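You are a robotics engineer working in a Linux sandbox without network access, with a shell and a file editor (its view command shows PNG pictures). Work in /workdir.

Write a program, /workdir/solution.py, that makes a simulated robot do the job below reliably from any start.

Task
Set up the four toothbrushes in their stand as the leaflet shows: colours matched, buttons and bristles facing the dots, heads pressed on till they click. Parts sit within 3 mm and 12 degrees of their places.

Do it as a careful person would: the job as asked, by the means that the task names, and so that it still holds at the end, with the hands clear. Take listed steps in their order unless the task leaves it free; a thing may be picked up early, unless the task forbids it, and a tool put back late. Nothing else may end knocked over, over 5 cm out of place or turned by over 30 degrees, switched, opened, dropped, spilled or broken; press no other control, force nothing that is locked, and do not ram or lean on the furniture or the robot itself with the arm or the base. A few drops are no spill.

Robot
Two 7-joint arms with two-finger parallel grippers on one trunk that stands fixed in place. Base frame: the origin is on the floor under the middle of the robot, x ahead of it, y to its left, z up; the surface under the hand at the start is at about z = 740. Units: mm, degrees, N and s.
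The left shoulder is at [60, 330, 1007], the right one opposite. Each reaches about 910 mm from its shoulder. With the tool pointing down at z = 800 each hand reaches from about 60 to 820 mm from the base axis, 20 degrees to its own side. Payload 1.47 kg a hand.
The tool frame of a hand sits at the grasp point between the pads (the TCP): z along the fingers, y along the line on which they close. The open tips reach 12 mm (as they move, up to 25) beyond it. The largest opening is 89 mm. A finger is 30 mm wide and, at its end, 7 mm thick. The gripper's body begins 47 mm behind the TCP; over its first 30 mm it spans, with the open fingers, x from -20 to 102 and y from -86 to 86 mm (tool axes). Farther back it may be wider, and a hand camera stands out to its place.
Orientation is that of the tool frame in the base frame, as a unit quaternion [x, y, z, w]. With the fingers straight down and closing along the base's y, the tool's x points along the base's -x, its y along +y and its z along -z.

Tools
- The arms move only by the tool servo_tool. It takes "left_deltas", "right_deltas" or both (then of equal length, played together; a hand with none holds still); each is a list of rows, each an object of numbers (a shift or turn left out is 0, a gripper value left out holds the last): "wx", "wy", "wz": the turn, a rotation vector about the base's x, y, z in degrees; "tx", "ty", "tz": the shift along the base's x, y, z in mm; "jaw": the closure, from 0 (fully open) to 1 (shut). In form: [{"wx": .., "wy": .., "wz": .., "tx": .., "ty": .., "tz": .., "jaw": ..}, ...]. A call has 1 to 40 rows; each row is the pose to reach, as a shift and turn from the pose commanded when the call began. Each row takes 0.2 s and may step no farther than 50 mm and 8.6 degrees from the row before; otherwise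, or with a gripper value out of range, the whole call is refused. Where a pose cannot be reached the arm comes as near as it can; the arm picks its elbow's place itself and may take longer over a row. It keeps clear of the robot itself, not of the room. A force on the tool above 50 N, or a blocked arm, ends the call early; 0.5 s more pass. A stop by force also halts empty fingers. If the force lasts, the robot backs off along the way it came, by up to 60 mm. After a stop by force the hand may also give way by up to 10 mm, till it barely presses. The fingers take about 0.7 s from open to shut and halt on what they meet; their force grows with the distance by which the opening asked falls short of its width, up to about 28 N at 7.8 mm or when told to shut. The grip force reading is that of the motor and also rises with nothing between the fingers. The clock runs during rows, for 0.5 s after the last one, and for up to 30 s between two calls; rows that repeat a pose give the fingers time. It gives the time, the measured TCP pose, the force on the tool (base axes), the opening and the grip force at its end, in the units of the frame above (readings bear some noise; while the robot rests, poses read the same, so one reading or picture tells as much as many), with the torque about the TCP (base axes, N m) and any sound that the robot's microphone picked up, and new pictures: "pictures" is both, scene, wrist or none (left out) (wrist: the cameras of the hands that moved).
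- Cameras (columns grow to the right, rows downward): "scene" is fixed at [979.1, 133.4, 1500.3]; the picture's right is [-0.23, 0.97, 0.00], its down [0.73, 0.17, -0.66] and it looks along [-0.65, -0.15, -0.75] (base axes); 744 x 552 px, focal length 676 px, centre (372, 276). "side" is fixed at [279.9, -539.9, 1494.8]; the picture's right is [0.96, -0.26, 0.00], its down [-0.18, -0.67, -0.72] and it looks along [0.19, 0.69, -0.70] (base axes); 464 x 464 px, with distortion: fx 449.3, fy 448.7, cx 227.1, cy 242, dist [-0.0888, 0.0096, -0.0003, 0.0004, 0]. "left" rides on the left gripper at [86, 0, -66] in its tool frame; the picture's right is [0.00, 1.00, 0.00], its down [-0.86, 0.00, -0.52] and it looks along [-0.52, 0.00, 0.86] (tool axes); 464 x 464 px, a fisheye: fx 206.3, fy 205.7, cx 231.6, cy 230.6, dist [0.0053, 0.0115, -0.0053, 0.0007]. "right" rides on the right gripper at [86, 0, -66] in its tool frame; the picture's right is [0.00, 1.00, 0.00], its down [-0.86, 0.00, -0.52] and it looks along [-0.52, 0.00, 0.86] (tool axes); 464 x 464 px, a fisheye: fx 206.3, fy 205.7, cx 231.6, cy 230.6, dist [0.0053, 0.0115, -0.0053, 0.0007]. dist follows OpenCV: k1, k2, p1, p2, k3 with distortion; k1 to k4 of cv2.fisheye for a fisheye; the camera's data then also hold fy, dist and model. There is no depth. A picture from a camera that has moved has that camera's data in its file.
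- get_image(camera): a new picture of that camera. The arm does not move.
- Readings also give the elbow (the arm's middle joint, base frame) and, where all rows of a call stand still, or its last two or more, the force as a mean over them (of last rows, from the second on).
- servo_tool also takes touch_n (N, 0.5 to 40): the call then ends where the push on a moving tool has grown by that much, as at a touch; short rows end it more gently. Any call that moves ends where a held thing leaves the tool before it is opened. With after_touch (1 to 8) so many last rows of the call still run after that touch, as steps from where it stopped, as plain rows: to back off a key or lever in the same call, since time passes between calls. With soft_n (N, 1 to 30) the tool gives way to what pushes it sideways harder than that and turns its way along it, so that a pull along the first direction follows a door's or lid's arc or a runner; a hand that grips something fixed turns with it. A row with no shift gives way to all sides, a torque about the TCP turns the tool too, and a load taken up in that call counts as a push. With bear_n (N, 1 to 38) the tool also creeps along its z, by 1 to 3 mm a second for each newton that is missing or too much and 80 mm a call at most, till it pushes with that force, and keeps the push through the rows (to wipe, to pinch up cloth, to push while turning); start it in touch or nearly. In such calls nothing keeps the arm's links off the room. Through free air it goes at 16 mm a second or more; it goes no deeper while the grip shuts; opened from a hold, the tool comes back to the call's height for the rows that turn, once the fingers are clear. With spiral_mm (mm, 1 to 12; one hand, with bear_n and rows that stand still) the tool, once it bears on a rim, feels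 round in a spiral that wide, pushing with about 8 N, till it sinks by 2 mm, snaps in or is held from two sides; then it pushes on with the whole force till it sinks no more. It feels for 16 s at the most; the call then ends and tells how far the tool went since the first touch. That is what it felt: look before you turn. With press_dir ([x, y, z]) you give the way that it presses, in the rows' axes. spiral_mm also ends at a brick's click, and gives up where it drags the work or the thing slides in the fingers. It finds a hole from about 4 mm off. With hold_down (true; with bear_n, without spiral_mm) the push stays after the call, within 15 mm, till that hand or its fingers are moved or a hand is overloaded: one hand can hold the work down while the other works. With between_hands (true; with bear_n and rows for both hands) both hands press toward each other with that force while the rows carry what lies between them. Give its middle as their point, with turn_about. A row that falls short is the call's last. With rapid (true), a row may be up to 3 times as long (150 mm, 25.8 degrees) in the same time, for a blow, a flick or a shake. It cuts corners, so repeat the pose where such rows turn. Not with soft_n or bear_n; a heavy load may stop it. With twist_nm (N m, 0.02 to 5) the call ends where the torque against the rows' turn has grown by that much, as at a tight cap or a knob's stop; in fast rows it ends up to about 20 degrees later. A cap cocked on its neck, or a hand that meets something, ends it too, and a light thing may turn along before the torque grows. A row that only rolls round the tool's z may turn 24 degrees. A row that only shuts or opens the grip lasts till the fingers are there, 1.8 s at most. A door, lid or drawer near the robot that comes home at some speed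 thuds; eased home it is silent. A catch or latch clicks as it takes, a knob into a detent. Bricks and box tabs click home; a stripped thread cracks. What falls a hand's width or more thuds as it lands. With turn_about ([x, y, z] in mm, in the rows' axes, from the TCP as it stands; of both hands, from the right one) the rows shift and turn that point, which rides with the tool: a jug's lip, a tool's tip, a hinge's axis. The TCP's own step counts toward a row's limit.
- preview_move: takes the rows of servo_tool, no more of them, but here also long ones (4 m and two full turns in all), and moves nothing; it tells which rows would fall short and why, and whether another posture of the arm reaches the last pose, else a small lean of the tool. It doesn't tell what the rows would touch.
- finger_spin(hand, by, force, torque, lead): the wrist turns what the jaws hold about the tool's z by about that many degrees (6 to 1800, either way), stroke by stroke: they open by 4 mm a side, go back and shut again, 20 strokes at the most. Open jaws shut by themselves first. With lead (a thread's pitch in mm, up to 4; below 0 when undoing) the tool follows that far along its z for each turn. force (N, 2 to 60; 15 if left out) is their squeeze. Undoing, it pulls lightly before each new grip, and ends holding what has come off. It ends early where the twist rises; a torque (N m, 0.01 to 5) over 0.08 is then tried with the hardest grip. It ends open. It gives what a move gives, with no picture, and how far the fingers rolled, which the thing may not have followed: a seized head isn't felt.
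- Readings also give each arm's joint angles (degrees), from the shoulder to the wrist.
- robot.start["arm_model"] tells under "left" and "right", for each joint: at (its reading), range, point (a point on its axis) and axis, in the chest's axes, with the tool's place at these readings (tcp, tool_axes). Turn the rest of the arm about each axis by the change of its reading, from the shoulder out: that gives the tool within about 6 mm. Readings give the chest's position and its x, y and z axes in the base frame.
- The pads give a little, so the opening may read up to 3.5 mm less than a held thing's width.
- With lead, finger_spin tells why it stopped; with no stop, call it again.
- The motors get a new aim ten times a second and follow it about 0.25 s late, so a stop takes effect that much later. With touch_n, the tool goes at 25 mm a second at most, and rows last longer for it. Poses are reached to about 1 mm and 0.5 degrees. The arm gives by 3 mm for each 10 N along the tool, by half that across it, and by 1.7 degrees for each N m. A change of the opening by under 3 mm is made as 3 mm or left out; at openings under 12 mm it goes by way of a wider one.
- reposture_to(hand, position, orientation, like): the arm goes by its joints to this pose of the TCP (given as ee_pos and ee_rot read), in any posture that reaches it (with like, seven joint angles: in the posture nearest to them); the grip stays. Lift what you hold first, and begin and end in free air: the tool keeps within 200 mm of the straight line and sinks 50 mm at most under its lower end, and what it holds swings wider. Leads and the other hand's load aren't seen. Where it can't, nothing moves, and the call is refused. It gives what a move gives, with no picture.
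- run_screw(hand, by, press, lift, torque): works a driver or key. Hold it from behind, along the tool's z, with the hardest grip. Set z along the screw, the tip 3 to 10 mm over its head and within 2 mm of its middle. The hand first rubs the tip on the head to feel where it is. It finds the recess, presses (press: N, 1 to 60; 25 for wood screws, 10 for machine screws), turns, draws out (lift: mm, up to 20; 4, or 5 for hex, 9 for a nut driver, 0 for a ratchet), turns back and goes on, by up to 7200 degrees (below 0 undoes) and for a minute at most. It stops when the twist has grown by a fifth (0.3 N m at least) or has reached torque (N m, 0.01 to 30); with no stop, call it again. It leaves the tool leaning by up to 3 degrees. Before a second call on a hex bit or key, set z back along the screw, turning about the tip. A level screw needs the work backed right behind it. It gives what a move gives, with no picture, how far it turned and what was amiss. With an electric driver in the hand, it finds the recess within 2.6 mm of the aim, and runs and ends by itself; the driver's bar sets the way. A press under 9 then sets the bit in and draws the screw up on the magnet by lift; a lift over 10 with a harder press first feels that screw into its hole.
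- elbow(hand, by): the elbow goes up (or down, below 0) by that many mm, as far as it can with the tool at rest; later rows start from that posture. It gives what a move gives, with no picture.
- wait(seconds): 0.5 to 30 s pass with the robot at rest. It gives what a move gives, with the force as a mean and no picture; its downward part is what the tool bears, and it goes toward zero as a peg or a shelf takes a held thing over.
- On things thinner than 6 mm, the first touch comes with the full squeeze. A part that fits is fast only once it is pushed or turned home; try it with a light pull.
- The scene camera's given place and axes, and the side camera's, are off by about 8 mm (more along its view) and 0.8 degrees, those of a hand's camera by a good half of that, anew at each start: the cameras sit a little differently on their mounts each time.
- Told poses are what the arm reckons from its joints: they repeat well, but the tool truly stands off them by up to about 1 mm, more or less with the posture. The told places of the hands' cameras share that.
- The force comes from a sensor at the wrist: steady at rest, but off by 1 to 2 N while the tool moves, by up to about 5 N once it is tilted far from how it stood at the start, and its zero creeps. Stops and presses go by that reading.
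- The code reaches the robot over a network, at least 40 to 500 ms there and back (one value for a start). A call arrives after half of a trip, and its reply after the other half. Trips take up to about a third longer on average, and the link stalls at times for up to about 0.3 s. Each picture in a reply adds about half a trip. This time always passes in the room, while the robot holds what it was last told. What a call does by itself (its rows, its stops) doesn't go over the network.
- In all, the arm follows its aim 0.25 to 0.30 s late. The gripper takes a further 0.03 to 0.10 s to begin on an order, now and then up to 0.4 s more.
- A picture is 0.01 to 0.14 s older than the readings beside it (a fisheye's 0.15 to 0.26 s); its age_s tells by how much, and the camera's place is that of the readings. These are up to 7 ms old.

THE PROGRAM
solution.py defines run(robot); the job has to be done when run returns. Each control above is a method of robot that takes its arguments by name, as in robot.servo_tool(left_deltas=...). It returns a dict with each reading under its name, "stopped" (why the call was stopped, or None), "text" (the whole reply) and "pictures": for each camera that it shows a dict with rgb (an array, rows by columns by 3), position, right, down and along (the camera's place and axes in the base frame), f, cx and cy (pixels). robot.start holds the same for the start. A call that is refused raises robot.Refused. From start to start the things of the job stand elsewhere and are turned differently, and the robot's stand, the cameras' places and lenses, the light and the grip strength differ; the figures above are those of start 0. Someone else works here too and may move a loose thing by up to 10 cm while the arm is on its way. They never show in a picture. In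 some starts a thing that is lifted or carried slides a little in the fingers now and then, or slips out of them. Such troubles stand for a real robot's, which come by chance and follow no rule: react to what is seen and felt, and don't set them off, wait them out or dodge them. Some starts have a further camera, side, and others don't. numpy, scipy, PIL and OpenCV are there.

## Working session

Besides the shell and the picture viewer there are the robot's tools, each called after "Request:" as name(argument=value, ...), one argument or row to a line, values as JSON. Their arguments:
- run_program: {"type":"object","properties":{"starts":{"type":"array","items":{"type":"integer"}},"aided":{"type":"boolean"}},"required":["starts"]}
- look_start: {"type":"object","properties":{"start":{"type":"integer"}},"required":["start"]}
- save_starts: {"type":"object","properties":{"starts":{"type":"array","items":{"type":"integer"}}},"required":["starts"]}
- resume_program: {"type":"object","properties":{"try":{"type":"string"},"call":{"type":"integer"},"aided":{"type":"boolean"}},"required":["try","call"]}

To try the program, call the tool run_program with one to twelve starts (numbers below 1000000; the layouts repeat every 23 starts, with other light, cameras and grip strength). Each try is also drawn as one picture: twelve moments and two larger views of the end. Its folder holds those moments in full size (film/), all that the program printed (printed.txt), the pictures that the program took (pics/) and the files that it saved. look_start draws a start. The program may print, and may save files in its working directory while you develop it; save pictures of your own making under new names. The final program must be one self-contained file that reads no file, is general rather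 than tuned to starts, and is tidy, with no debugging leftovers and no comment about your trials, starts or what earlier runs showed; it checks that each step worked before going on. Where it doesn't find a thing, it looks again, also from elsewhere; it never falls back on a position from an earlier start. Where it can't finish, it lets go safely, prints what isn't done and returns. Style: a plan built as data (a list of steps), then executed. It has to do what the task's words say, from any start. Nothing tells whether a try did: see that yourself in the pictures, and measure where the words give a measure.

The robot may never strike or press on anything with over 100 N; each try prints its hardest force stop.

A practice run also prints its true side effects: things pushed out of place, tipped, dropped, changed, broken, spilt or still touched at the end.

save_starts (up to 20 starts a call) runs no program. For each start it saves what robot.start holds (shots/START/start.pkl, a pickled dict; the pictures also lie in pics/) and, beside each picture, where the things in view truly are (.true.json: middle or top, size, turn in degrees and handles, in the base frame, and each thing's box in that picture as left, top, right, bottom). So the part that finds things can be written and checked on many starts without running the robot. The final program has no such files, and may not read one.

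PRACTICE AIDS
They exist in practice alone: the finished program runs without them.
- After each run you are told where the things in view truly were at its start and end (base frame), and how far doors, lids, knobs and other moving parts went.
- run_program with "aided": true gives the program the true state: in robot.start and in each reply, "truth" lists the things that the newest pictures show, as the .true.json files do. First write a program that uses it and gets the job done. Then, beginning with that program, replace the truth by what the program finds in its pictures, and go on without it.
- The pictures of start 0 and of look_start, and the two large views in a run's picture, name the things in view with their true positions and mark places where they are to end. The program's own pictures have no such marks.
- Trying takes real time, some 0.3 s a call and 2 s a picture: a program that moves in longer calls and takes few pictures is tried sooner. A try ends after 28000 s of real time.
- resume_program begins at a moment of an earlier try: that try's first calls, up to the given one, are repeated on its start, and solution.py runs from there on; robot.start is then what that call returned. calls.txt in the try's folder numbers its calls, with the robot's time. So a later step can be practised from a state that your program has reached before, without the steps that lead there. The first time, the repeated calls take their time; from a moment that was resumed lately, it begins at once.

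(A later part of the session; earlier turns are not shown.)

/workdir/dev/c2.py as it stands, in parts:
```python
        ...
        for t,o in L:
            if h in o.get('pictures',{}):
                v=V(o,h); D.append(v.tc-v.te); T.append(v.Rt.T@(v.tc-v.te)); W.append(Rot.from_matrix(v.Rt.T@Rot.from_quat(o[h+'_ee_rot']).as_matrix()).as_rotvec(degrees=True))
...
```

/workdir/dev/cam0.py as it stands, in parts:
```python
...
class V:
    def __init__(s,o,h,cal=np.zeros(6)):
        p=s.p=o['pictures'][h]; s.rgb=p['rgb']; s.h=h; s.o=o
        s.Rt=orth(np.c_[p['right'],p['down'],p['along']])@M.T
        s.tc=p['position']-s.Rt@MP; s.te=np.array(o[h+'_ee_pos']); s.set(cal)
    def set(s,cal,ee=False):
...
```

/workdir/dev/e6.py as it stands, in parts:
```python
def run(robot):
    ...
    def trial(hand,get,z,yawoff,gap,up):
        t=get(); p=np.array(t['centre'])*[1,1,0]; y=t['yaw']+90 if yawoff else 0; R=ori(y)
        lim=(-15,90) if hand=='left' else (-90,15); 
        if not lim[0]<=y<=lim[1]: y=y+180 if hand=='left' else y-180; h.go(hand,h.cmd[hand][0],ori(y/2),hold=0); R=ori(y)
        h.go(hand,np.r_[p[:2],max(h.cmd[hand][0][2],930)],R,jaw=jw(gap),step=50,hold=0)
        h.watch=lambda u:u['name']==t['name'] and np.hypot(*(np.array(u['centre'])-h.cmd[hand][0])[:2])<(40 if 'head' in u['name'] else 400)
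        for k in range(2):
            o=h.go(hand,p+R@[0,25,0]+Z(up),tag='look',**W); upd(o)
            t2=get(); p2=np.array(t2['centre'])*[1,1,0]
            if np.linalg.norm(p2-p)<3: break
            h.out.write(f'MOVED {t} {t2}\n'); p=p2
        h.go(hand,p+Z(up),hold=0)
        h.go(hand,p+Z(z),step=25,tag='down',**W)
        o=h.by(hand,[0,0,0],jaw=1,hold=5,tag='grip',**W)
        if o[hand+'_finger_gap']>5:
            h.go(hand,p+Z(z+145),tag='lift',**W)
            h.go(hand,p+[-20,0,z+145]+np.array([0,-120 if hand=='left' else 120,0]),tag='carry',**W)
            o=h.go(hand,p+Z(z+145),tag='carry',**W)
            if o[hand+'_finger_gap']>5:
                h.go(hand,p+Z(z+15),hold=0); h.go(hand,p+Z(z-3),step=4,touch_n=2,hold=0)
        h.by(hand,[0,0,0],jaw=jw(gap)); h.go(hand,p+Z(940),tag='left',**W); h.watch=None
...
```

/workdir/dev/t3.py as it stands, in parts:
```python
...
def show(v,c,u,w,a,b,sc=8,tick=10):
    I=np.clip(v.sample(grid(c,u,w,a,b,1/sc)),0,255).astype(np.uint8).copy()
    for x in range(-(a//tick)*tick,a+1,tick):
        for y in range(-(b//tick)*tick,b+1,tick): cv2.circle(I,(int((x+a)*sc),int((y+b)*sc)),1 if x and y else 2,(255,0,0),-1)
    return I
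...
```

```bash
mkdir -p /workdir/src; cd /workdir/src; cat > a_geom.py <<'E'
"""Set up four toothbrushes in their stand: handles first, then marker rings, then brush heads.

Lengths are in mm, angles in degrees, forces in N. A pose is a 4 x 4 matrix in the base frame.
A part's own frame has its origin in the middle of its foot, z along its axis and x out of its
front (button, bristles). The stand's frame lies in the middle of its top, x toward the dots.
"""
import itertools
import re
from collections import namedtuple

import cv2
import numpy as np
from scipy.optimize import least_squares
from scipy.spatial.transform import Rotation

# ------------------------------------------------------------------------------------ geometry

X, Y, Z = np.eye(3)
inv, norm = np.linalg.inv, np.linalg.norm


def pose(position=(0, 0, 0), rotation=np.eye(3)):
    result = np.eye(4)
    result[:3, :3], result[:3, 3] = rotation, position
    return result


def turn(vector):
    """The pose that turns by a rotation vector."""
    return pose(rotation=Rotation.from_rotvec(np.array(vector, float), degrees=True).as_matrix())


def rotvec(rotation):
    return Rotation.from_matrix(rotation[..., :3, :3].copy()).as_rotvec(degrees=True)


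def apply(frame, points):
    return np.asarray(points, float) @ frame[:3, :3].T + frame[:3, 3]


def upright(position, yaw):
    return pose(position) @ turn(Z * yaw)


def yaw_of(frame):
    return np.degrees(np.arctan2(frame[1, 0] - frame[0, 1], frame[0, 0] + frame[1, 1]))


def lean_of(frame):
    return np.degrees(np.arccos(np.clip(frame[2, 2], -1, 1)))


def wrap(angle):
    return (angle + 180) % 360 - 180


def ramp(value, low, high):
    return np.clip((value - low) / (high - low), 0, 1)


E
cat > b_shapes.py <<'E'
# -------------------------------------------------------------------------------- the products

COLOURS = ('blue', 'pink', 'green', 'yellow')
# hue, tolerance of the hue, and the saturations over which a pixel comes to count
HUES = dict(blue=(215, 20, .28, .48), pink=(338, 26, .14, .34), green=(132, 28, .15, .38),
            yellow=(46, 12, .42, .60), teal=(183, 17, .15, .42))
COLOURED, WHITE, GREY, UNSURE = range(4)

STAND_SIZE = (68, 208, 36)
SLOTS = (-78, -26, 26, 78)                  # along the stand's y
HOLE_X, DOT_X, HOLE_DEPTH = -6, 20, 26
SHOULDER, COLLAR_TOP, SHAFT_TOP = 104, 112, 132
RING_HEIGHT, HEAD_HEIGHT = 8, 75

# A convex piece of a shape; one with a facing sits on the side of the body that faces that way.
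Piece = namedtuple('Piece', 'label points facing', defaults=[None])


def oval(z, half_y, half_x=None, count=24):
    angle = np.arange(count) * 2 * np.pi / count
    return np.c_[(half_x or half_y) * np.cos(angle), half_y * np.sin(angle), np.full(count, z)]


def lathe(label, profile, flat=1.0):
    ovals = [oval(z, radius, radius * flat) for z, radius in profile]
    return [Piece(label, np.vstack(pair)) for pair in zip(ovals, ovals[1:])]


def box(xs, ys, zs):
    return np.array(list(itertools.product(xs, ys, zs)), float)


def along_x(xs, y, z, half_y, half_z, count=10):
    """An oval rod that points out of the front."""
    rim = oval(0, half_y, half_z, count)[:, [2, 1, 0]]
    return np.vstack([rim + (x, y, z) for x in xs])


E
cat > c_vision.py <<'E'
# ------------------------------------------------------------------------------------- pictures

def tip_reach(gap):
    """How far the fingertips stand beyond the TCP at an opening."""
    return np.sqrt(55 ** 2 - (35.5 - (FULL_GAP - gap) / 2) ** 2) - 30


FULL_GAP = 88.9


def gripper_boxes(gap):
    """The gripper as boxes (low corner, high corner) in the tool frame; the fingers come first."""
    half, tip = gap / 2, tip_reach(gap)
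    finger = [((-15, half, tip - 16), (15, half + 7, tip)),
              ((-15, half, tip - 40), (15, half + 13, tip - 16)),
              ((-16, half + 3, tip - 52), (16, half + 25, tip - 36)),
              ((-17, min(half + 3, 12), -75), (17, half + 36, tip - 52))]
    mirrored = [((a[0], -b[1], a[2]), (b[0], -a[1], b[2])) for a, b in finger]
    body = [((-22, -62, -75), (38, 62, -47)), ((-42, -64, -250), (42, 64, -75)),
            ((-66, -24, -140), (-40, 24, -82)), ((38, -20, -100), (106, 20, -47))]
    return np.array(finger + mirrored + body, float)


def tool_pose(reading, side):
    return pose(reading[side + '_ee_pos'], Rotation.from_quat(reading[side + '_ee_rot']).as_matrix())


def told_axes(picture):
    u, _, v = np.linalg.svd(np.c_[picture['right'], picture['down'], picture['along']])
    return u @ v


class Eye:
    """What is known of a hand's camera: its pose on the tool and its colour cast."""

    def __init__(self, start, side):
        picture = start['pictures'][side]
        self.side = side
        self.told = inv(tool_pose(start, side)) @ pose(picture['position'], told_axes(picture))
        self.mount = self.told.copy()
        self.gain = np.ones(3, np.float32)


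class View:
    """One picture of a hand's fisheye camera."""

    def __init__(self, reading, eye):
        self.eye, self.picture = eye, reading['pictures'][eye.side]
        self.tool = pose(reading[eye.side + '_ee_pos'], told_axes(self.picture) @ eye.told[:3, :3].T)
        self.gap = reading[eye.side + '_finger_gap']
        self.size = self.picture['rgb'].shape[1::-1]

    @property
    def camera(self):
        return self.tool @ self.eye.mount

    @property
    def rgb(self):
        return self.picture['rgb'] * self.eye.gain

    def project(self, points):
        camera, lens = self.camera, self.picture
        q = (np.asarray(points, float) - camera[:3, 3]) @ camera[:3, :3]
        radius = np.hypot(q[..., 0], q[..., 1]) + 1e-9
        angle = np.minimum(np.arctan2(radius, q[..., 2]), 1.5)
        scale = angle * np.polyval([*lens['dist'][::-1], 1], angle ** 2) / radius
        return q[..., :2] * scale[..., None] * (lens['f'], lens['fy']) + (lens['cx'], lens['cy'])

    def sample(self, image, points):
        """The image's values at points in the room; 0 outside the picture."""
        uv = self.project(points).astype(np.float32)
        flat = uv.reshape(-1, 2)
        flat = np.vstack([flat, np.zeros((-len(flat) % 256, 2), np.float32)]).reshape(-1, 256, 2)
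        values = cv2.remap(image, flat, None, cv2.INTER_LINEAR).reshape(-1, *image.shape[2:])
        return values[:uv.size // 2].reshape(uv.shape[:-1] + image.shape[2:])

    def shade(self, mask, points):
        """Mark the outline of a convex body in a mask; its edges bend with the lens."""
        pairs = (points[:, None, None] + (points[None, :, None] - points[:, None, None])
                 * np.array([0, .25, .5])[:, None]).reshape(-1, 3) if len(points) < 12 else points
        cv2.fillConvexPoly(mask, cv2.convexHull(np.round(self.project(pairs)).astype(np.int32)), 1)

    def free(self, hiding=()):
        """1 where the picture shows the room, 0 on the gripper, the rim and the hiding bodies."""
        mask = np.ones(self.size[::-1], np.uint8)
        cv2.circle(mask, (round(self.picture['cx']), round(self.picture['cy'])), min(self.size) // 2 - 6, 0, -1)
        for low, high in gripper_boxes(self.gap)[:9]:
            self.shade(mask, apply(self.tool, box(*zip(low, high))))
        for points in hiding:
            self.shade(mask, points)
        return 1 - cv2.dilate(mask, np.ones((3, 3), np.uint8)).astype(np.float32)


def colourness(rgb, colours):
    """How surely each pixel has one of the colours, from 0 to 1."""
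    hue, saturation, value = cv2.split(cv2.cvtColor(rgb / 255, cv2.COLOR_RGB2HSV))
    return np.max([ramp(abs(wrap(hue - centre)), width, .6 * width) * ramp(saturation, low, high)
                   for centre, width, low, high in map(HUES.get, colours)], 0) * ramp(value, .05, .12)


# ------------------------------------------------------------- fitting a shape to the pictures

FINE = 5                                    # drawing resolution, in steps per pixel
Fit = namedtuple('Fit', 'pose spread match')


def blur(image, sigma):
    return cv2.GaussianBlur(image, (0, 0), sigma)


class Patch:
    """The part of a view round a shape, and how a drawing of the shape compares with it."""

    def __init__(self, view, pieces, frame, colours, hiding, margin):
        self.view = view
        uv = view.project(apply(frame, np.vstack([piece.points for piece in pieces])))
        self.low = np.clip(np.floor(uv.min(0)) - margin, 0, view.size).astype(int)
        high = np.clip(np.ceil(uv.max(0)) + margin, 0, view.size).astype(int)
        window = np.s_[self.low[1]:high[1], self.low[0]:high[0]]
        self.rgb, self.free = view.rgb[window], view.free(hiding)[window]
        self.usable = self.free.sum() > 200 and min(self.free.shape) > 8
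        if self.usable:
            self.colour = colourness(blur(self.rgb, .6), colours)
        eye = apply(inv(frame), view.camera[:3, 3])

        def depth_order(index):
            sight = eye - pieces[index].points.mean(0)
            facing = pieces[index].facing
            return 0 if facing is None else np.sign(sight @ facing - .02 * norm(sight)), -norm(sight)
        self.order = sorted(range(len(pieces)), key=depth_order)

    def draw(self, pieces, frame, sigma):
        """The share of each label in each pixel, the background last."""
        height, width = self.free.shape
        canvas = np.zeros((height * FINE, width * FINE, 4), np.uint8)
        uv = self.view.project(apply(frame, np.vstack([piece.points for piece in pieces])))
        uv = np.round(((uv - self.low + .5) * FINE - .5) * 16).astype(np.int32)
        outlines = np.split(uv, np.cumsum([len(piece.points) for piece in pieces]))
        for index in self.order:
            ink = [255 * (label == pieces[index].label) for label in range(4)]
            cv2.fillConvexPoly(canvas, cv2.convexHull(outlines[index]), ink, shift=4)
        share = blur(cv2.resize(canvas, (width, height), interpolation=cv2.INTER_AREA) / np.float32(255), sigma)
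        return np.dstack([share, 1 - share.sum(-1)])

    def compare(self, share, coarse):
        """Each label's local colour, the picture, and the weight of each pixel."""
        sigma = max(coarse, .01)
        weight = self.free * ramp(share[..., UNSURE], .25, .02)
        rgb = blur(self.rgb, sigma)
        colours = np.zeros(share.shape + (4,), np.float32)
        for label in range(5):
            pure = (weight * share[..., label] ** 4)[..., None]
            mean = (pure * rgb).sum((0, 1)) / (pure.sum() + 1e-6)
            local = blur(np.dstack([pure * rgb, pure]), 2 + coarse)
            colours[..., label, :3] = (local[..., :3] + 1e-3 * mean) / (local[..., 3:] + 1e-3)
        vivid = 250 if coarse else 0
        colours[..., COLOURED, 3] = vivid
        seen = np.dstack([rgb, vivid * blur(self.colour, sigma)])
        expected = np.einsum('hwl,hwlc->hwc', share, colours)
        contrast = 2 * np.einsum('hwl,hwl->hw', share, ((colours - expected[:, :, None]) ** 2).sum(-1))
        contrast /= 1.02 - (share ** 2).sum(-1)
        error = seen - expected
        noise = 100 + .015 * contrast + (.1 if coarse else .6) * (error ** 2).sum(-1)
        return colours, error, weight / noise / 12

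    def equations(self, drawing, steps, coarse):
        """Normal equations for the unknowns of drawing(change) -> (pieces, frame)."""
        sigma = np.hypot(.75, coarse)
        colours, error, weight = self.compare(self.draw(*drawing(0 * steps), sigma), coarse)
        slopes = []
        for step in np.diag(steps):
            change = self.draw(*drawing(step), sigma) - self.draw(*drawing(-step), sigma)
            slopes.append(np.einsum('hwl,hwlc->hwc', change, colours).ravel() / (2 * step.sum()))
        slopes = np.array(slopes)
        weighted = slopes * np.repeat(weight.ravel(), 4)
        return weighted @ slopes.T, weighted @ error.ravel()

    def overlap(self, pieces, frame):
        """Pixels drawn as coloured that are so, those drawn so, and coloured ones just outside."""
        share = self.draw(pieces, frame, .75)
        weight = self.free * (1 - share[..., UNSURE])
        inside = weight * share[..., COLOURED] ** 2
        fringe = weight * (blur(share[..., COLOURED], 2.5) > .1) * (share[..., COLOURED] < .1)
        return (inside * self.colour).sum(), inside.sum(), (fringe * self.colour).sum(), fringe.sum()


def fit(pieces, colours, guess, views, doubt, hiding=lambda view: (), stages=(2, 2, 1, 1, 0, 0, 0, 0), pivot=0):
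    """The pose near a guess at which a drawing of the pieces best explains the views.

    doubt gives the guess's uncertainty in its own frame (three shifts, three turns about a point
    pivot up its axis); what has 0 stays fixed. match tells how well the colours agree, up to 1.
    """
    doubt = np.array(doubt, float)
    loose = doubt > 0

    def moved(values):
        change = np.zeros(6)
        change[loose] = values
        return guess @ pose(change[:3] + Z * pivot) @ turn(change[3:]) @ pose(-Z * pivot)

    patches = [Patch(view, pieces, guess, colours, hiding(view), 8 + 4 * stages[0]) for view in views]
    patches = [patch for patch in patches if patch.usable]
    extent = np.abs(np.vstack([piece.points for piece in pieces]) - Z * pivot).max(0)
    levers = np.array([max(extent[1:]), max(extent[::2]), max(extent[:2])])
    steps = np.r_[.4, .4, .4, np.degrees(.5 / levers)][loose]
    values = np.zeros(loose.sum())
    for coarse in stages:
        information, pull = np.diag(doubt[loose] ** -2), -values / doubt[loose] ** 2
        for patch in patches:
            more = patch.equations(lambda step: (pieces, moved(values + step)), steps * (1 + coarse), coarse)
            information, pull = information + more[0], pull + more[1]
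        values = values + 1.3 * np.linalg.solve(information, pull)
    spread = np.zeros(6)
    spread[loose] = np.sqrt(np.diag(inv(information)))
    hit, drawn, spill, fringe = np.sum([np.zeros(4)] + [p.overlap(pieces, moved(values)) for p in patches], 0)
    return Fit(moved(values), spread, hit / (drawn + 5) - spill / (fringe + 5))


E
cat > ../dev/lib.py <<'E'
import pickle,glob,sys,time,os
for _f in sorted(glob.glob('/workdir/src/[a-z]_*.py')): exec(compile(open(_f).read(),_f,'exec'),globals())
np.set_printoptions(precision=2,suppress=True,linewidth=200)
def load(run):
    d=glob.glob(f'/workdir/runs/{run}')[0]
    L=pickle.load(open(d+'/log.pkl','rb'))
    st=pickle.load(open(d+'/start.pkl','rb')) if os.path.exists(d+'/start.pkl') else pickle.load(open('/workdir/shots/0/start.pkl','rb'))
    return st,L
def tpose(t,z=None):
    return upright([*t['centre'][:2],t['foot_top_z'][0] if z is None else z],t['yaw']-90)
def overlay(view,pieces,frame,sc=5,margin=10,hiding=(),size=None):
    p=Patch(view,pieces,frame,['blue'],hiding,margin)
    if p.free.size==0: return np.zeros((size or 50,size or 50,3),np.uint8)
    I=cv2.resize(np.clip(p.rgb,0,255)**.8*255**.2,None,fx=sc,fy=sc,interpolation=cv2.INTER_CUBIC); I=np.clip(I,0,255).astype(np.uint8)
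    sh=cv2.resize(p.draw(pieces,frame,.3),None,fx=sc,fy=sc,interpolation=cv2.INTER_CUBIC).argmax(-1).astype(np.uint8)
    e=(sh!=np.roll(sh,1,0))|(sh!=np.roll(sh,1,1)); yy,xx=np.indices(e.shape); e&=((xx//2+yy//2)%2==0)
    I[e]=(255,0,0); f=cv2.resize(p.free,None,fx=sc,fy=sc,interpolation=0); I[(f==0)&((xx+yy)%9==0)]=(0,120,255)
    if size:
        k=size/max(I.shape[:2]); I=cv2.resize(I,None,fx=k,fy=k,interpolation=cv2.INTER_AREA if k<1 else cv2.INTER_CUBIC)
    return I
def sheet(ims,cols,out='/workdir/v/a.png'):
    rows=[]
    for i in range(0,len(ims),cols):
        r=ims[i:i+cols]; h=max(a.shape[0] for a in r); rows.append(np.hstack([np.pad(a,((0,h-a.shape[0]+2),(0,2),(0,0))) for a in r]))
    w=max(r.shape[1] for r in rows); cv2.imwrite(out,np.vstack([np.pad(r,((0,0),(0,w-r.shape[1]),(0,0))) for r in rows])[...,::-1])
E
cd ..; cat > dev/g1.py <<'E'
exec(open('dev/lib.py').read())
ims=[]
for s,idx in ((3,(1,2,3,28)),(10,(6,7,14,41))):
    st,L=load(f'008_start{s}')
    for i in idx:
        o=L[i][1]; h=[k for k in o['pictures']][0]; v=View(o,Eye(st,h)); I=v.picture['rgb'].copy(); f=v.free()
        e=cv2.Canny((f*255).astype(np.uint8),50,100)>0; I[e]=(255,0,0); ims.append(I[120:,30:-30])
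sheet(ims,4)
E
python3 dev/g1.py
```

```text
(no output)
```

View /workdir/v/a.png

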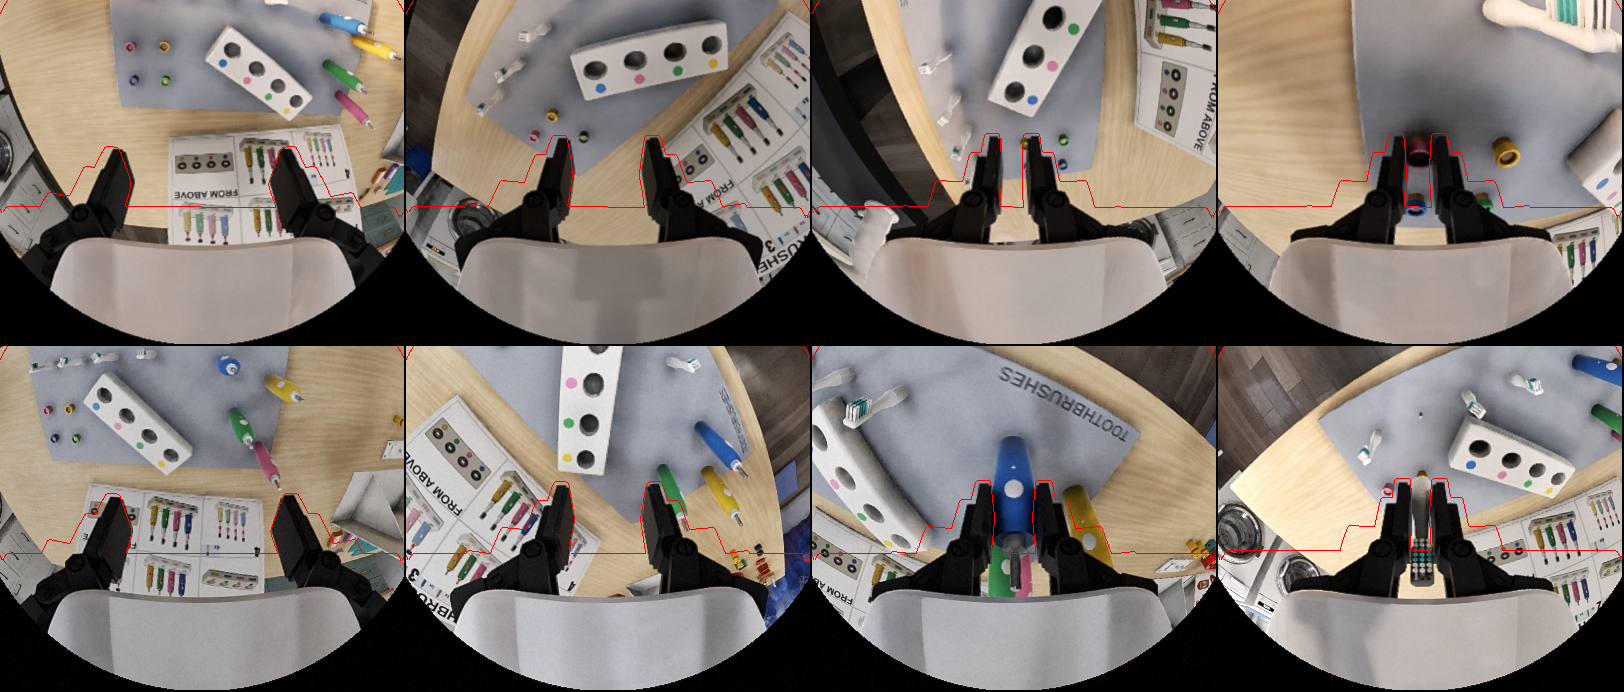

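```bash
cd /workdir/src; python3 - <<'E'
s=open('c_vision.py').read()
s=s.replace("""        for low, high in gripper_boxes(self.gap)[:9]:
            self.shade(mask, apply(self.tool, box(*zip(low, high))))
""","""        mask[int(self.project(apply(self.tool, (38, 0, -45)))[1]):] = 1
        for low, high in gripper_boxes(self.gap)[:8]:
            self.shade(mask, apply(self.tool, box(*zip(low, high))))
""")
open('c_vision.py','w').write(s)
E
cat > d_search.py <<'E'
# ------------------------------------------------------------------- searching the work surface

class Evidence:
    """How strongly a set of views, taken together, shows a feature at points in the room."""

    def __init__(self, views, feature):
        self.layers = []
        for view in views:
            free = view.free()
            self.layers.append((view, np.dstack([feature(view.rgb) * free, free]).astype(np.float32)))

    def at(self, points):
        total = sum(view.sample(layer, points) for view, layer in self.layers)
        return total[..., 0] / np.maximum(total[..., 1], min(2, len(self.layers)))

    def on(self, frames, probes):
        """The feature at the probe points of each of many frames."""
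        return self.at(np.einsum('nij,pj->npi', frames[:, :3, :3], probes) + frames[:, None, :3, 3])


def level_grid(zone, height, step):
    xs, ys = np.meshgrid(np.arange(*zone[0], step), np.arange(*zone[1], step))
    return np.dstack([xs, ys, np.full(xs.shape, height)])


def spots(evidence, zone, height, radius, count):
    """The places on a level where the feature makes a spot of about that radius."""
    grid = level_grid(zone, height, 2)
    value = evidence.at(grid)
    value = blur(value, radius / 4) - blur(value, radius)
    peaks = (value >= cv2.dilate(value, np.ones((7, 7), np.uint8))) & (value > .02)
    return grid[peaks][np.argsort(-value[peaks])[:count]]


def spread_round(points, attitudes, step):
    """Frames at each point, in each attitude, turned about the vertical in steps."""
    turned = np.array([turn(Z * yaw) @ attitude for yaw in range(0, 360, step) for attitude in attitudes])
    frames = np.tile(turned, (len(points), 1, 1))
    frames[:, :3, 3] += np.repeat(points, len(turned), 0)
    return frames


DOTS = np.array([(DOT_X, y, 0) for y in SLOTS], float)
HOLES = np.array([(HOLE_X, y, 0) for y in SLOTS], float)


def search_stand(views, zone, height):
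    """The stand's rough pose and the colours of its dots, or None."""
    vivid = Evidence(views, lambda rgb: colourness(rgb, COLOURS))
    light = Evidence(views, lambda rgb: rgb.min(-1))
    frames = spread_round(spots(vivid, zone, height, 7, 40), [pose(-dot) for dot in DOTS], 2)
    if not len(frames):
        return None
    around = (DOTS[:, None] + [(0, 14, 0), (0, -14, 0), (-11, 0, 0)]).reshape(-1, 3)
    dots = vivid.on(frames, DOTS)
    between = light.on(frames, (HOLES[1:] + HOLES[:-1]) / 2).mean(1) + 1
    holes = ramp(light.on(frames, HOLES) / between[:, None], .9, .6).mean(1)
    score = np.sort(dots, 1)[:, :3].mean(1) - 2 * vivid.on(frames, around).mean(1) + holes
    if score.max() < 1.2:
        return None
    good = np.flatnonzero(score > score.max() - .05)
    best = frames[good[np.argmin(norm(frames[good] - frames[good].mean(0), axis=(1, 2)))]]
    votes = np.array([Evidence(views, lambda rgb: colourness(rgb, [c])).at(apply(best, DOTS)) for c in COLOURS])
    order = max(itertools.permutations(range(4)), key=lambda order: votes[order, range(4)].sum())
    return (best, [COLOURS[index] for index in order]) if np.sort(votes[order, range(4)])[1] > .3 else None


def dot_sightings(view, stand, colours):
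    """Where a view shows the middles of the dots: (slot, pixel) pairs."""
    sightings = []
    for slot, colour in enumerate(colours):
        guess = stand @ pose(DOTS[slot])
        if view.sample(view.free(), apply(guess, oval(0, 11))).min() > .9:
            found = fit([Piece(COLOURED, oval(0, DOT_RADIUS))], [colour], guess, [view], (5, 5, 0, 0, 0, 0))
            if found.match > .6:
                sightings.append((slot, view.project(found.pose[:3, 3])))
    return sightings


DOT_RADIUS = 6.75


def calibrate(eye, sightings, stand):
    """Find the camera's pose on the tool from (view, slot, pixel) sightings; give the stand's pose."""
    def errors(values):
        eye.mount = eye.told @ pose(values[:3]) @ turn(values[3:6])
        dots = apply(stand @ upright(values[6:9], values[9]), DOTS)
        misses = [(view.project(dots[slot]) - pixel) / .25 for view, slot, pixel in sightings]
        return np.r_[np.ravel(misses), values[:3] / 6, values[3:6] / 1]

    best = least_squares(errors, np.zeros(10), loss='soft_l1').x
    misfit = .25 * np.median(abs(errors(best)[:-6]))
    return stand @ upright(best[6:9], best[9]), misfit


E
cd ..; cat > dev/g2.py <<'E'
exec(open('dev/lib.py').read())
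ZONE=((300,900),(-450,450)); cals={}
for run in ['008_start%d'%s for s in (1,2,3,6,10,11)]+['004_start0']:
    st,L=load(run)
    tr=[t for _,o in L for t in o.get('truth',[]) if 'stand' in t['name']][0]
    for h in('right','left'):
        eye=Eye(st,h); vs=[View(o,eye) for t,o in L if h in o.get('pictures',{}) and (t=='cal' or run[2]=='4')][:12]
        S=[]; t0=time.time(); n=[]
        for v in [View(st,eye)]+vs:
            r=search_stand([v],ZONE,788)
            if r is None: n.append('-'); continue
            stand,cols=r; s=dot_sightings(v,*r); S+=[(v,*a) for a in s]; n.append(len(s))
            assert cols==list(COLOURS),cols
        stand,mis=calibrate(eye,S,stand); d=inv(eye.told)@eye.mount
        print(run,h,n,'%.2f'%mis,stand[:3,3]-tr['centre']-Z*18,'%.1f'%wrap(yaw_of(stand)+90-tr['yaw']),eye.mount[:3,3],rotvec(d),'%.1fs'%(time.time()-t0))
        cals[run,h]=(eye.mount,stand)
pickle.dump(cals,open('dev/cals.pkl','wb'))
E
python3 dev/g2.py
```

```text
008_start1 right ['-', 0, 2, 2, 2] 0.02 [-0.77  0.36 -0.7 ] 0.5 [ 83.79  -0.68 -62.26] [-0.7  -0.16 -0.1 ] 1.4s
008_start1 left ['-', 0, 1, 2, 1] 0.02 [-0.1   0.27  0.17] 0.3 [ 82.91   3.44 -67.89] [-0.5   0.38 -0.2 ] 1.3sTraceback (most recent call last):
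  File "/workdir/dev/g2.py", line 13, in <module>
    assert cols==list(COLOURS),cols
           ^^^^^^^^^^^^^^^^^^^
AssertionError: ['pink', 'green', 'yellow', 'blue']
```

```bash
cd /workdir; cat > dev/g3.py <<'E'
exec(open('dev/lib.py').read())
ZONE=((300,900),(-450,450)); ims=[]
for run,h in [('008_start1','right'),('008_start2','right')]:
    st,L=load(run); eye=Eye(st,h); vs=[View(st,eye)]+[View(o,eye) for t,o in L if h in o.get('pictures',{}) and t=='cal']
    tr=[t for _,o in L for t in o.get('truth',[]) if 'stand' in t['name']][0]; T=tpose(tr,788)
    for v in vs[:4]:
        G=apply(T,level_grid(((-50,50),(-125,125)),0,.6))
        I=v.sample(v.rgb,G); C=v.sample(colourness(v.rgb,COLOURS),G)
        r=search_stand([v],ZONE,788)
        if r:
            print(r[0][:3,3]-T[:3,3],yaw_of(r[0])-yaw_of(T),[ '%.2f'%fit([Piece(COLOURED, oval(0, DOT_RADIUS))], [c], r[0]@pose(d), [v], (5, 5, 0, 0, 0, 0)).match for c,d in zip(COLOURS,DOTS)])
        ims+=[np.clip(I,0,255).astype(np.uint8),np.dstack([C*255]*3).astype(np.uint8)]
sheet(ims,8)
E
python3 dev/g3.py
```

```text
[-7.52  2.68  0.  ] 0.9999999999999858 ['0.52', '0.22', '0.53', '0.10']
[-3.65  5.82  0.  ] -1.0 ['0.67', '0.55', '0.82', '0.38']
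[2.35 5.82 0.  ] -1.0 ['0.65', '0.45', '0.84', '0.26']
[-41.67 -43.6    0.  ] -1.0000000000000284 ['0.00', '0.00', '0.00', '0.00']
[-4.53 -3.7   0.  ] 0.9999999999999716 ['0.34', '0.57', '0.64', '0.58']
[-4.53  0.3   0.  ] 0.9999999999999716 ['0.79', '0.82', '0.80', '0.50']
[-3.67  2.4   0.  ] -1.0000000000000284 ['0.82', '0.82', '0.72', '0.29']
```

View /workdir/v/a.png

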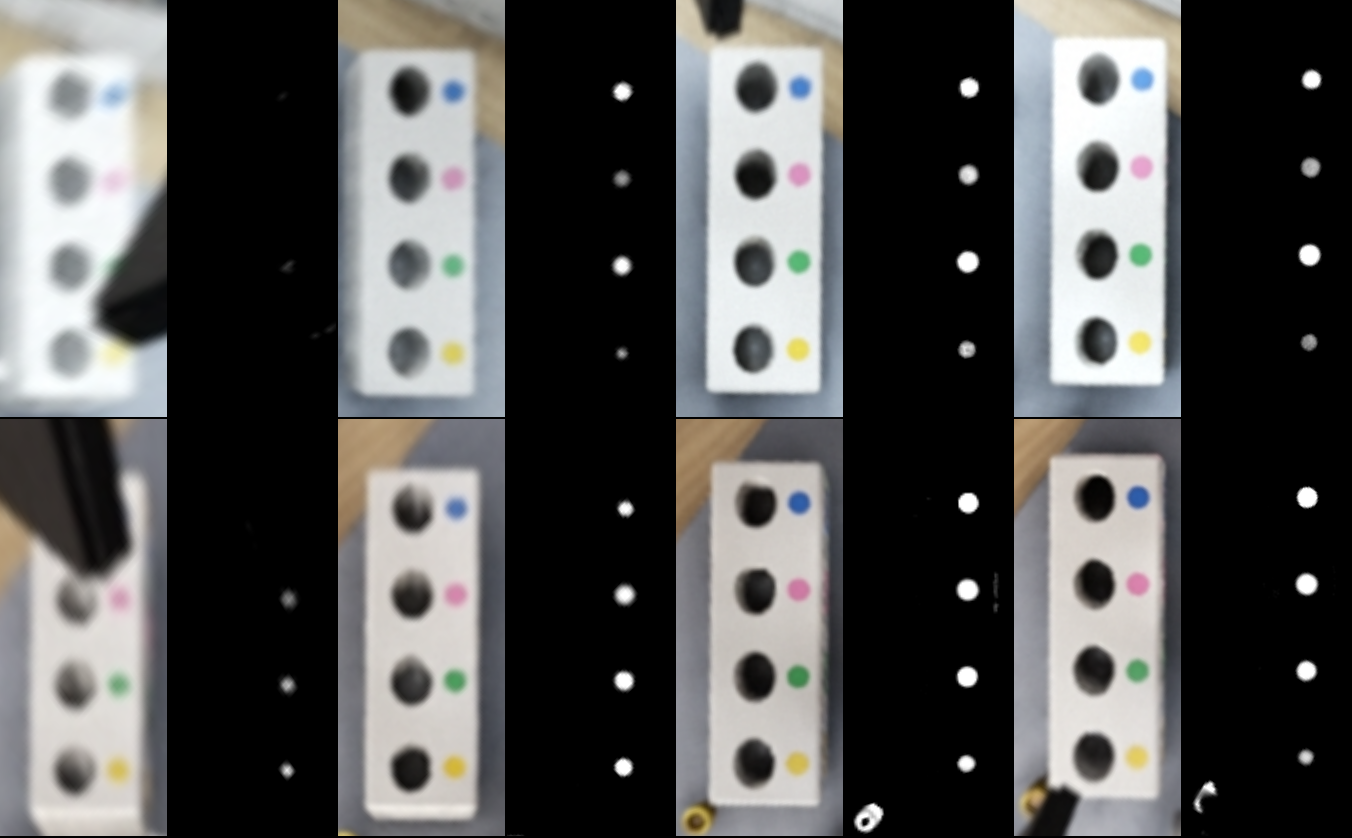

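```bash
cd /workdir/src; python3 - <<'E'
s=open('c_vision.py').read()
a=s.index('def colourness'); b=s.index('# ------------------------------------------------------------- fitting')
s=s[:a]+'''def tinted(*colours, depth=1.0):
    """A feature: how surely each pixel has one of the colours, from 0 to 1. Print has less depth."""
    def feature(rgb):
        hue, saturation, value = cv2.split(cv2.cvtColor(blur(rgb, .6) / 255, cv2.COLOR_RGB2HSV))
        return np.max([ramp(abs(wrap(hue - centre)), width, .6 * width) * ramp(saturation / depth, low, high)
                       for centre, width, low, high in map(HUES.get, colours)], 0) * ramp(value, .05, .12)
    return feature


'''+s[b:]
s=s.replace("def __init__(self, view, pieces, frame, colours, hiding, margin)","def __init__(self, view, pieces, frame, feature, hiding, margin)")
s=s.replace("self.colour = colourness(blur(self.rgb, .6), colours)","self.colour = feature(self.rgb)")
s=s.replace("def fit(pieces, colours, guess","def fit(pieces, feature, guess").replace("Patch(view, pieces, guess, colours,","Patch(view, pieces, guess, feature,")
open('c_vision.py','w').write(s)
s=open('d_search.py').read()
a=s.index('def search_stand'); b=s.index('def dot_sightings')
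s=s[:a]+'''PRINT_DEPTH = .5


def search_stand(views, zone, height):
    """The stand's rough pose and the colours of its dots, or None unless all four dots show."""
    tints = [Evidence(views, tinted(colour, depth=PRINT_DEPTH)) for colour in COLOURS]
    seeds = np.vstack([spots(tint, zone, height, 7, 6) for tint in tints[1:3]])
    if not len(seeds):
        return None
    frames = spread_round(seeds, [pose(-dot) for dot in DOTS], 2)
    around = (DOTS[:, None] + [(0, 14, 0), (0, -14, 0), (-11, 0, 0)]).reshape(-1, 3)
    votes = np.array([tint.on(frames, DOTS) - tint.on(frames, around).reshape(-1, 4, 3).mean(-1) for tint in tints])
    orders = np.array(list(itertools.permutations(range(4))))
    votes = votes.transpose(1, 0, 2)[:, orders, range(4)]
    light = Evidence(views, lambda rgb: rgb.min(-1))
    between = light.on(frames, (HOLES[1:] + HOLES[:-1]) / 2).mean(1) + 1
    holes = ramp(light.on(frames, HOLES) / between[:, None], .95, .75).mean(1)
    score = votes.mean(-1) + .5 * holes[:, None]
    best, order = np.unravel_index(score.argmax(), score.shape)
    if votes[best, order].min() < .2 or score.max() < .7:
        return None
    return frames[best], [COLOURS[index] for index in orders[order]]


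'''+s[b:]
s=s.replace("""            found = fit([Piece(COLOURED, oval(0, DOT_RADIUS))], [colour], guess, [view], (5, 5, 0, 0, 0, 0))
            if found.match > .6:""","""            found = fit([Piece(COLOURED, oval(0, DOT_RADIUS))], tinted(colour, depth=PRINT_DEPTH),
                        guess, [view], (5, 5, 0, 0, 0, 0))
            if found.match > .5:""")
open('d_search.py','w').write(s)
E
cd ..; sed -i "s/\['blue'\],hiding/tinted('blue'),hiding/" dev/lib.py; python3 dev/g2.py
```

```text
008_start1 right ['-', 4, 4, 4, 4] 0.04 [-0.77  0.3  -0.87] 0.3 [ 83.83  -0.02 -62.42] [-0.66 -0.38  0.05] 1.6s
008_start1 left ['-', 4, 4, 4, 4] 0.05 [-0.48  0.34  0.59] 0.2 [ 81.74   4.98 -66.88] [-0.32  0.02 -0.29] 1.6s
008_start2 right ['-', 4, 4, 4, 4] 0.03 [-0.2  -0.7  -0.15] 0.4 [ 84.58   0.96 -65.52] [-0.43  0.17  0.09] 1.5s
008_start2 left ['-', 4, 4, 4, 4] 0.06 [-0.27  0.08  0.92] 0.1 [ 82.78  -0.01 -62.68] [0.21 0.23 0.12] 1.4s
008_start3 right [4, 4, 4, 4, 4] 0.04 [-0.57 -1.5   1.41] -0.5 [ 90.68  -0.79 -75.08] [-0.02  0.11  0.3 ] 1.4s
008_start3 left [3, 4, 4, 4, 4] 0.04 [-0.53 -0.68  1.11] -0.4 [ 87.9   -4.46 -64.3 ] [-0.38 -0.64 -0.01] 1.4s
008_start6 right [2, 4, 4, 4, 4] 0.09 [ 0.   -0.92 -0.86] -0.4 [ 86.12  -1.27 -67.46] [-0.37  0.09  0.8 ] 1.4s
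008_start6 left [2, 4, 4, '-', 4] 0.05 [-0.69 -0.02  1.13] -0.1 [ 81.64   2.31 -63.  ] [ 0.1   0.03 -0.15] 1.3s
008_start10 right ['-', 4, 4, 3, 4] 0.05 [0.39 1.1  0.02] -0.2 [ 89.39  -0.91 -69.18] [-0.31 -0.02  0.27] 1.3s
008_start10 left [3, 4, 4, 4, 4] 0.10 [-0.25  0.21  0.02] -0.0 [ 89.62  -0.42 -71.13] [0.18 0.35 0.57] 1.4s
008_start11 right [1, 4, 4, 3, 4] 0.04 [-0.59  0.32  1.18] 0.2 [ 82.3   -0.74 -63.07] [-0.13 -0.51  0.29] 1.5s
008_start11 left [2, 4, 4, 4, 4] 0.08 [-0.36  0.16 -0.37] 0.1 [ 91.09   2.97 -76.27] [-0.07  0.47  0.35] 1.5sTraceback (most recent call last):
  File "/workdir/dev/g2.py", line 5, in <module>
    tr=[t for _,o in L for t in o.get('truth',[]) if 'stand' in t['name']][0]
       ~~~~~~~~~~~~~~~~~~~~~~~~~~~~~~~~~~~~~~~~~~~~~~~~~~~~~~~~~~~~~~~~~~~^^^
IndexError: list index out of range
```

```bash
cd /workdir; python3 - <<'E'
import re
s=open('dev/g2.py').read()
s=s.replace("tr=[t for _,o in L for t in o.get('truth',[]) if 'stand' in t['name']][0]","tr=([t for _,o in L for t in o.get('truth',[]) if 'stand' in t['name']]+[dict(centre=[525,32,770],yaw=-93)])[0]")
s=s.replace("[:12]","[:22]").replace("    st,L=load(run)\n","    st,L=load(run)\n    if run[2]=='4': L=L+load('003_start0')[1]\n")
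open('dev/g2.py','w').write(s)
E
python3 dev/g2.py | tail -2; python3 - <<'E'
import pickle,numpy as np
for r in ('003','004','005','006','007'):
    L=pickle.load(open(f'/workdir/runs/{r}_start0/log.pkl','rb'))
    print(r,' '.join(f"{i}:{t or ''}:{''.join(k[0] for k in o['pictures'])}" for i,(t,o) in enumerate(L) if o.get('pictures')))
E
```

```text
008_start11 right [1, 4, 4, 3, 4] 0.04 [-0.59  0.32  1.18] 0.2 [ 82.3   -0.74 -63.07] [-0.13 -0.51  0.29] 1.4s
008_start11 left [2, 4, 4, 4, 4] 0.08 [-0.36  0.16 -0.37] 0.1 [ 91.09   2.97 -76.27] [-0.07  0.47  0.35] 1.3s
003 0:handle front:l 1:handle front low:l 2:up:l 3:handles top:l 5:heads:r 6:heads low:r 7:heads:r 8:heads top:r 9:rings:r 10:rings:r 11:stand:r 12:stand:r 13:leaflet:r
004 1:cal:r 2:cal:r 3:cal:r 4:cal:r 5:cal:r 6:cal:r 7:cal:r 8:cal:r 10:cal:l 11:cal:l 12:cal:l 13:cal:l 14:cal:l 15:cal:l 16:cal:l 17:cal:l 18:blue:l 19:blue side:l 20:blue:l 21:blue top:l 23:gripper:r 25:gripper:r 27:gripper:r 29::sl 30::sl
005 0::l 1::l 2:grip:l 3::l 4::l 5:ins:l 6:open:l 7::l 9::r 10::r 11:grip:r 12::r 13::r 14::r 15:ring:r 16:open:r 17::r 18::r 19::r 20:grip:r 21::r 22::r 23:head:r 24:press:r 25:press:r 26:press:r 27:press:r 28:press:r 29:press:r 30:open:r 31::sr
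006 2:try(0, 0):r 6:try(0.6, 0):r 10:try(-0.6, 0):r 14:try(1.2, 0):r 18:try(-1.2, 0):r 22:try(0, 0.8):r 26:try(0, -0.8):r 30:spiral(1.5, 0):r 34:spiral(-1.5, 1):r 38:spiral(0, -2.5):r
007 1::r 4:grip:r 6:hover:r 8:try(0, 0):r 11:try(1, 0):r 14:try(-1, 0):r 17:try(2, 0):r 20:try(-2, 0):r 23:try(0, 1.5):r 26:try(0, -1.5):r 29:try(0, 0):r 32:press:r 35:press:r 38:press:r 41:press:r 42:back:r 43:open:r 44:end:srTraceback (most recent call last):
  File "/workdir/dev/g2.py", line 14, in <module>
    assert cols==list(COLOURS),cols
           ^^^^^^^^^^^^^^^^^^^
AssertionError: ['yellow', 'green', 'pink', 'blue']
```

```bash
cd /workdir; sed -i "s/            assert cols==list(COLOURS),cols//; s/            stand,cols=r; s=/            if r[1]!=list(COLOURS) or norm(r[0][:2,3]-tr['centre'][:2])>30: print('BAD',len(n),r[0][:3,3],yaw_of(r[0]),v.camera[:3,3]); continue\n            stand,cols=r; s=/" dev/g2.py; python3 dev/g2.py | tail -4
cat > dev/g4.py <<'E'
exec(open('dev/lib.py').read())
cals=pickle.load(open('dev/cals.pkl','rb'))
st,L3=load('003_start0'); L4=load('004_start0')[1]; L5=load('005_start0')[1]
E={h:Eye(st,h) for h in('left','right')}
for h in E: E[h].mount=cals['004_start0',h][0]
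def fitx(make,x0,steps,views,feature,stages=(1,1,0,0,0,0,0,0,0,0),prior=None):
    x=np.array(x0,float); steps=np.array(steps,float)
    for c in stages:
        H=np.diag((steps*6)**-2.); g=-(x-x0)@H
        for k,v in enumerate(views):
            p=Patch(v,*make(x,k),feature(k),(),12)
            if p.usable:
                a,b=p.equations(lambda s:make(x+s,k),steps,c); H=H+a; g=g+b
        x+=1.2*np.linalg.solve(H,g)
    return x,np.sqrt(np.diag(inv(H)))
if __name__=='__main__':
    Zs=[0,4,26,50,72,90,100]
    def make(x,k):
        r=x[3:11]; prof=list(zip(Zs+[x[12]],r))
        P=lathe(COLOURED,prof,x[11])+lathe(WHITE,[(x[12],x[13]),(x[14],x[13])])+lathe(GREY,[(x[14],x[15]),(x[16],x[15])])
        P.append(Piece(WHITE,along_x([x[17]-1.5,x[17]],0,x[18],x[19],x[20],16),X))
        return P,upright([x[0],x[1],x[21]],x[2])
    vs=[View(L3[i][1],E['left']) for i in (0,1,2,3)]+[View(L4[i][1],E['left']) for i in (18,19,20,21)]+[View(L5[i][1],E['left']) for i in (0,1)]
    x0=[417,162,-158, 13,14,14,14,13.4,12,11,10.7, .78,104.5,5.75,112,2.5,132, 11,72,6,8,752]
    stp=[.3,.3,2]+[.3]*8+[.03,.4,.3,.4,.3,.4, .4,.4,.3,.3,.3]
    x,sd=fitx(make,x0,stp,vs,lambda k:tinted('blue')); print(x); print(sd)
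    sheet([overlay(v,*make(x,0),size=390) for v in vs],5)
E
python3 dev/g4.py
```

```text
008_start11 left [2, 4, 4, 4, 4] 0.08 [-0.36  0.16 -0.37] 0.1 [ 91.09   2.97 -76.27] [-0.07  0.47  0.35] 1.3s
BAD 13 [439.81  18.53 788.  ] -8.000000000000025 [328.97 -81.9  839.98]
004_start0 right [3, 3, '-', '-', 3, 4, '-', 3, 2, 4, 4, 4, '-', '-', '-', '-', '-', '-', '-', '-'] 0.22 [-0.76  0.99  1.14] 0.3 [ 83.23   0.34 -58.58] [ 0.02  0.09 -0.24] 4.7s
004_start0 left [4, 4, 4, 4, 4, 4, 4, 4, 3, '-', '-', 3, '-', '-', 4, 4, 4, 4, 4] 0.14 [ 0.42 -0.75  0.81] 0.0 [ 93.99  -2.3  -75.18] [ 0.   -0.57  0.79] 5.1s
[ 416.81  161.8  -158.26   13.26   11.4    12.1    13.34   13.47   13.02   12.3    10.97    0.81  104.76    5.97  112.4     2.19  132.39   12.02   74.89    5.55    7.8   751.88]
[0.03 0.02 0.28 0.12 0.4  0.14 0.09 0.08 0.07 0.07 0.09 0.   0.25 0.04 0.27 0.03 0.27 0.09 0.28 0.07 0.11 0.24]
```

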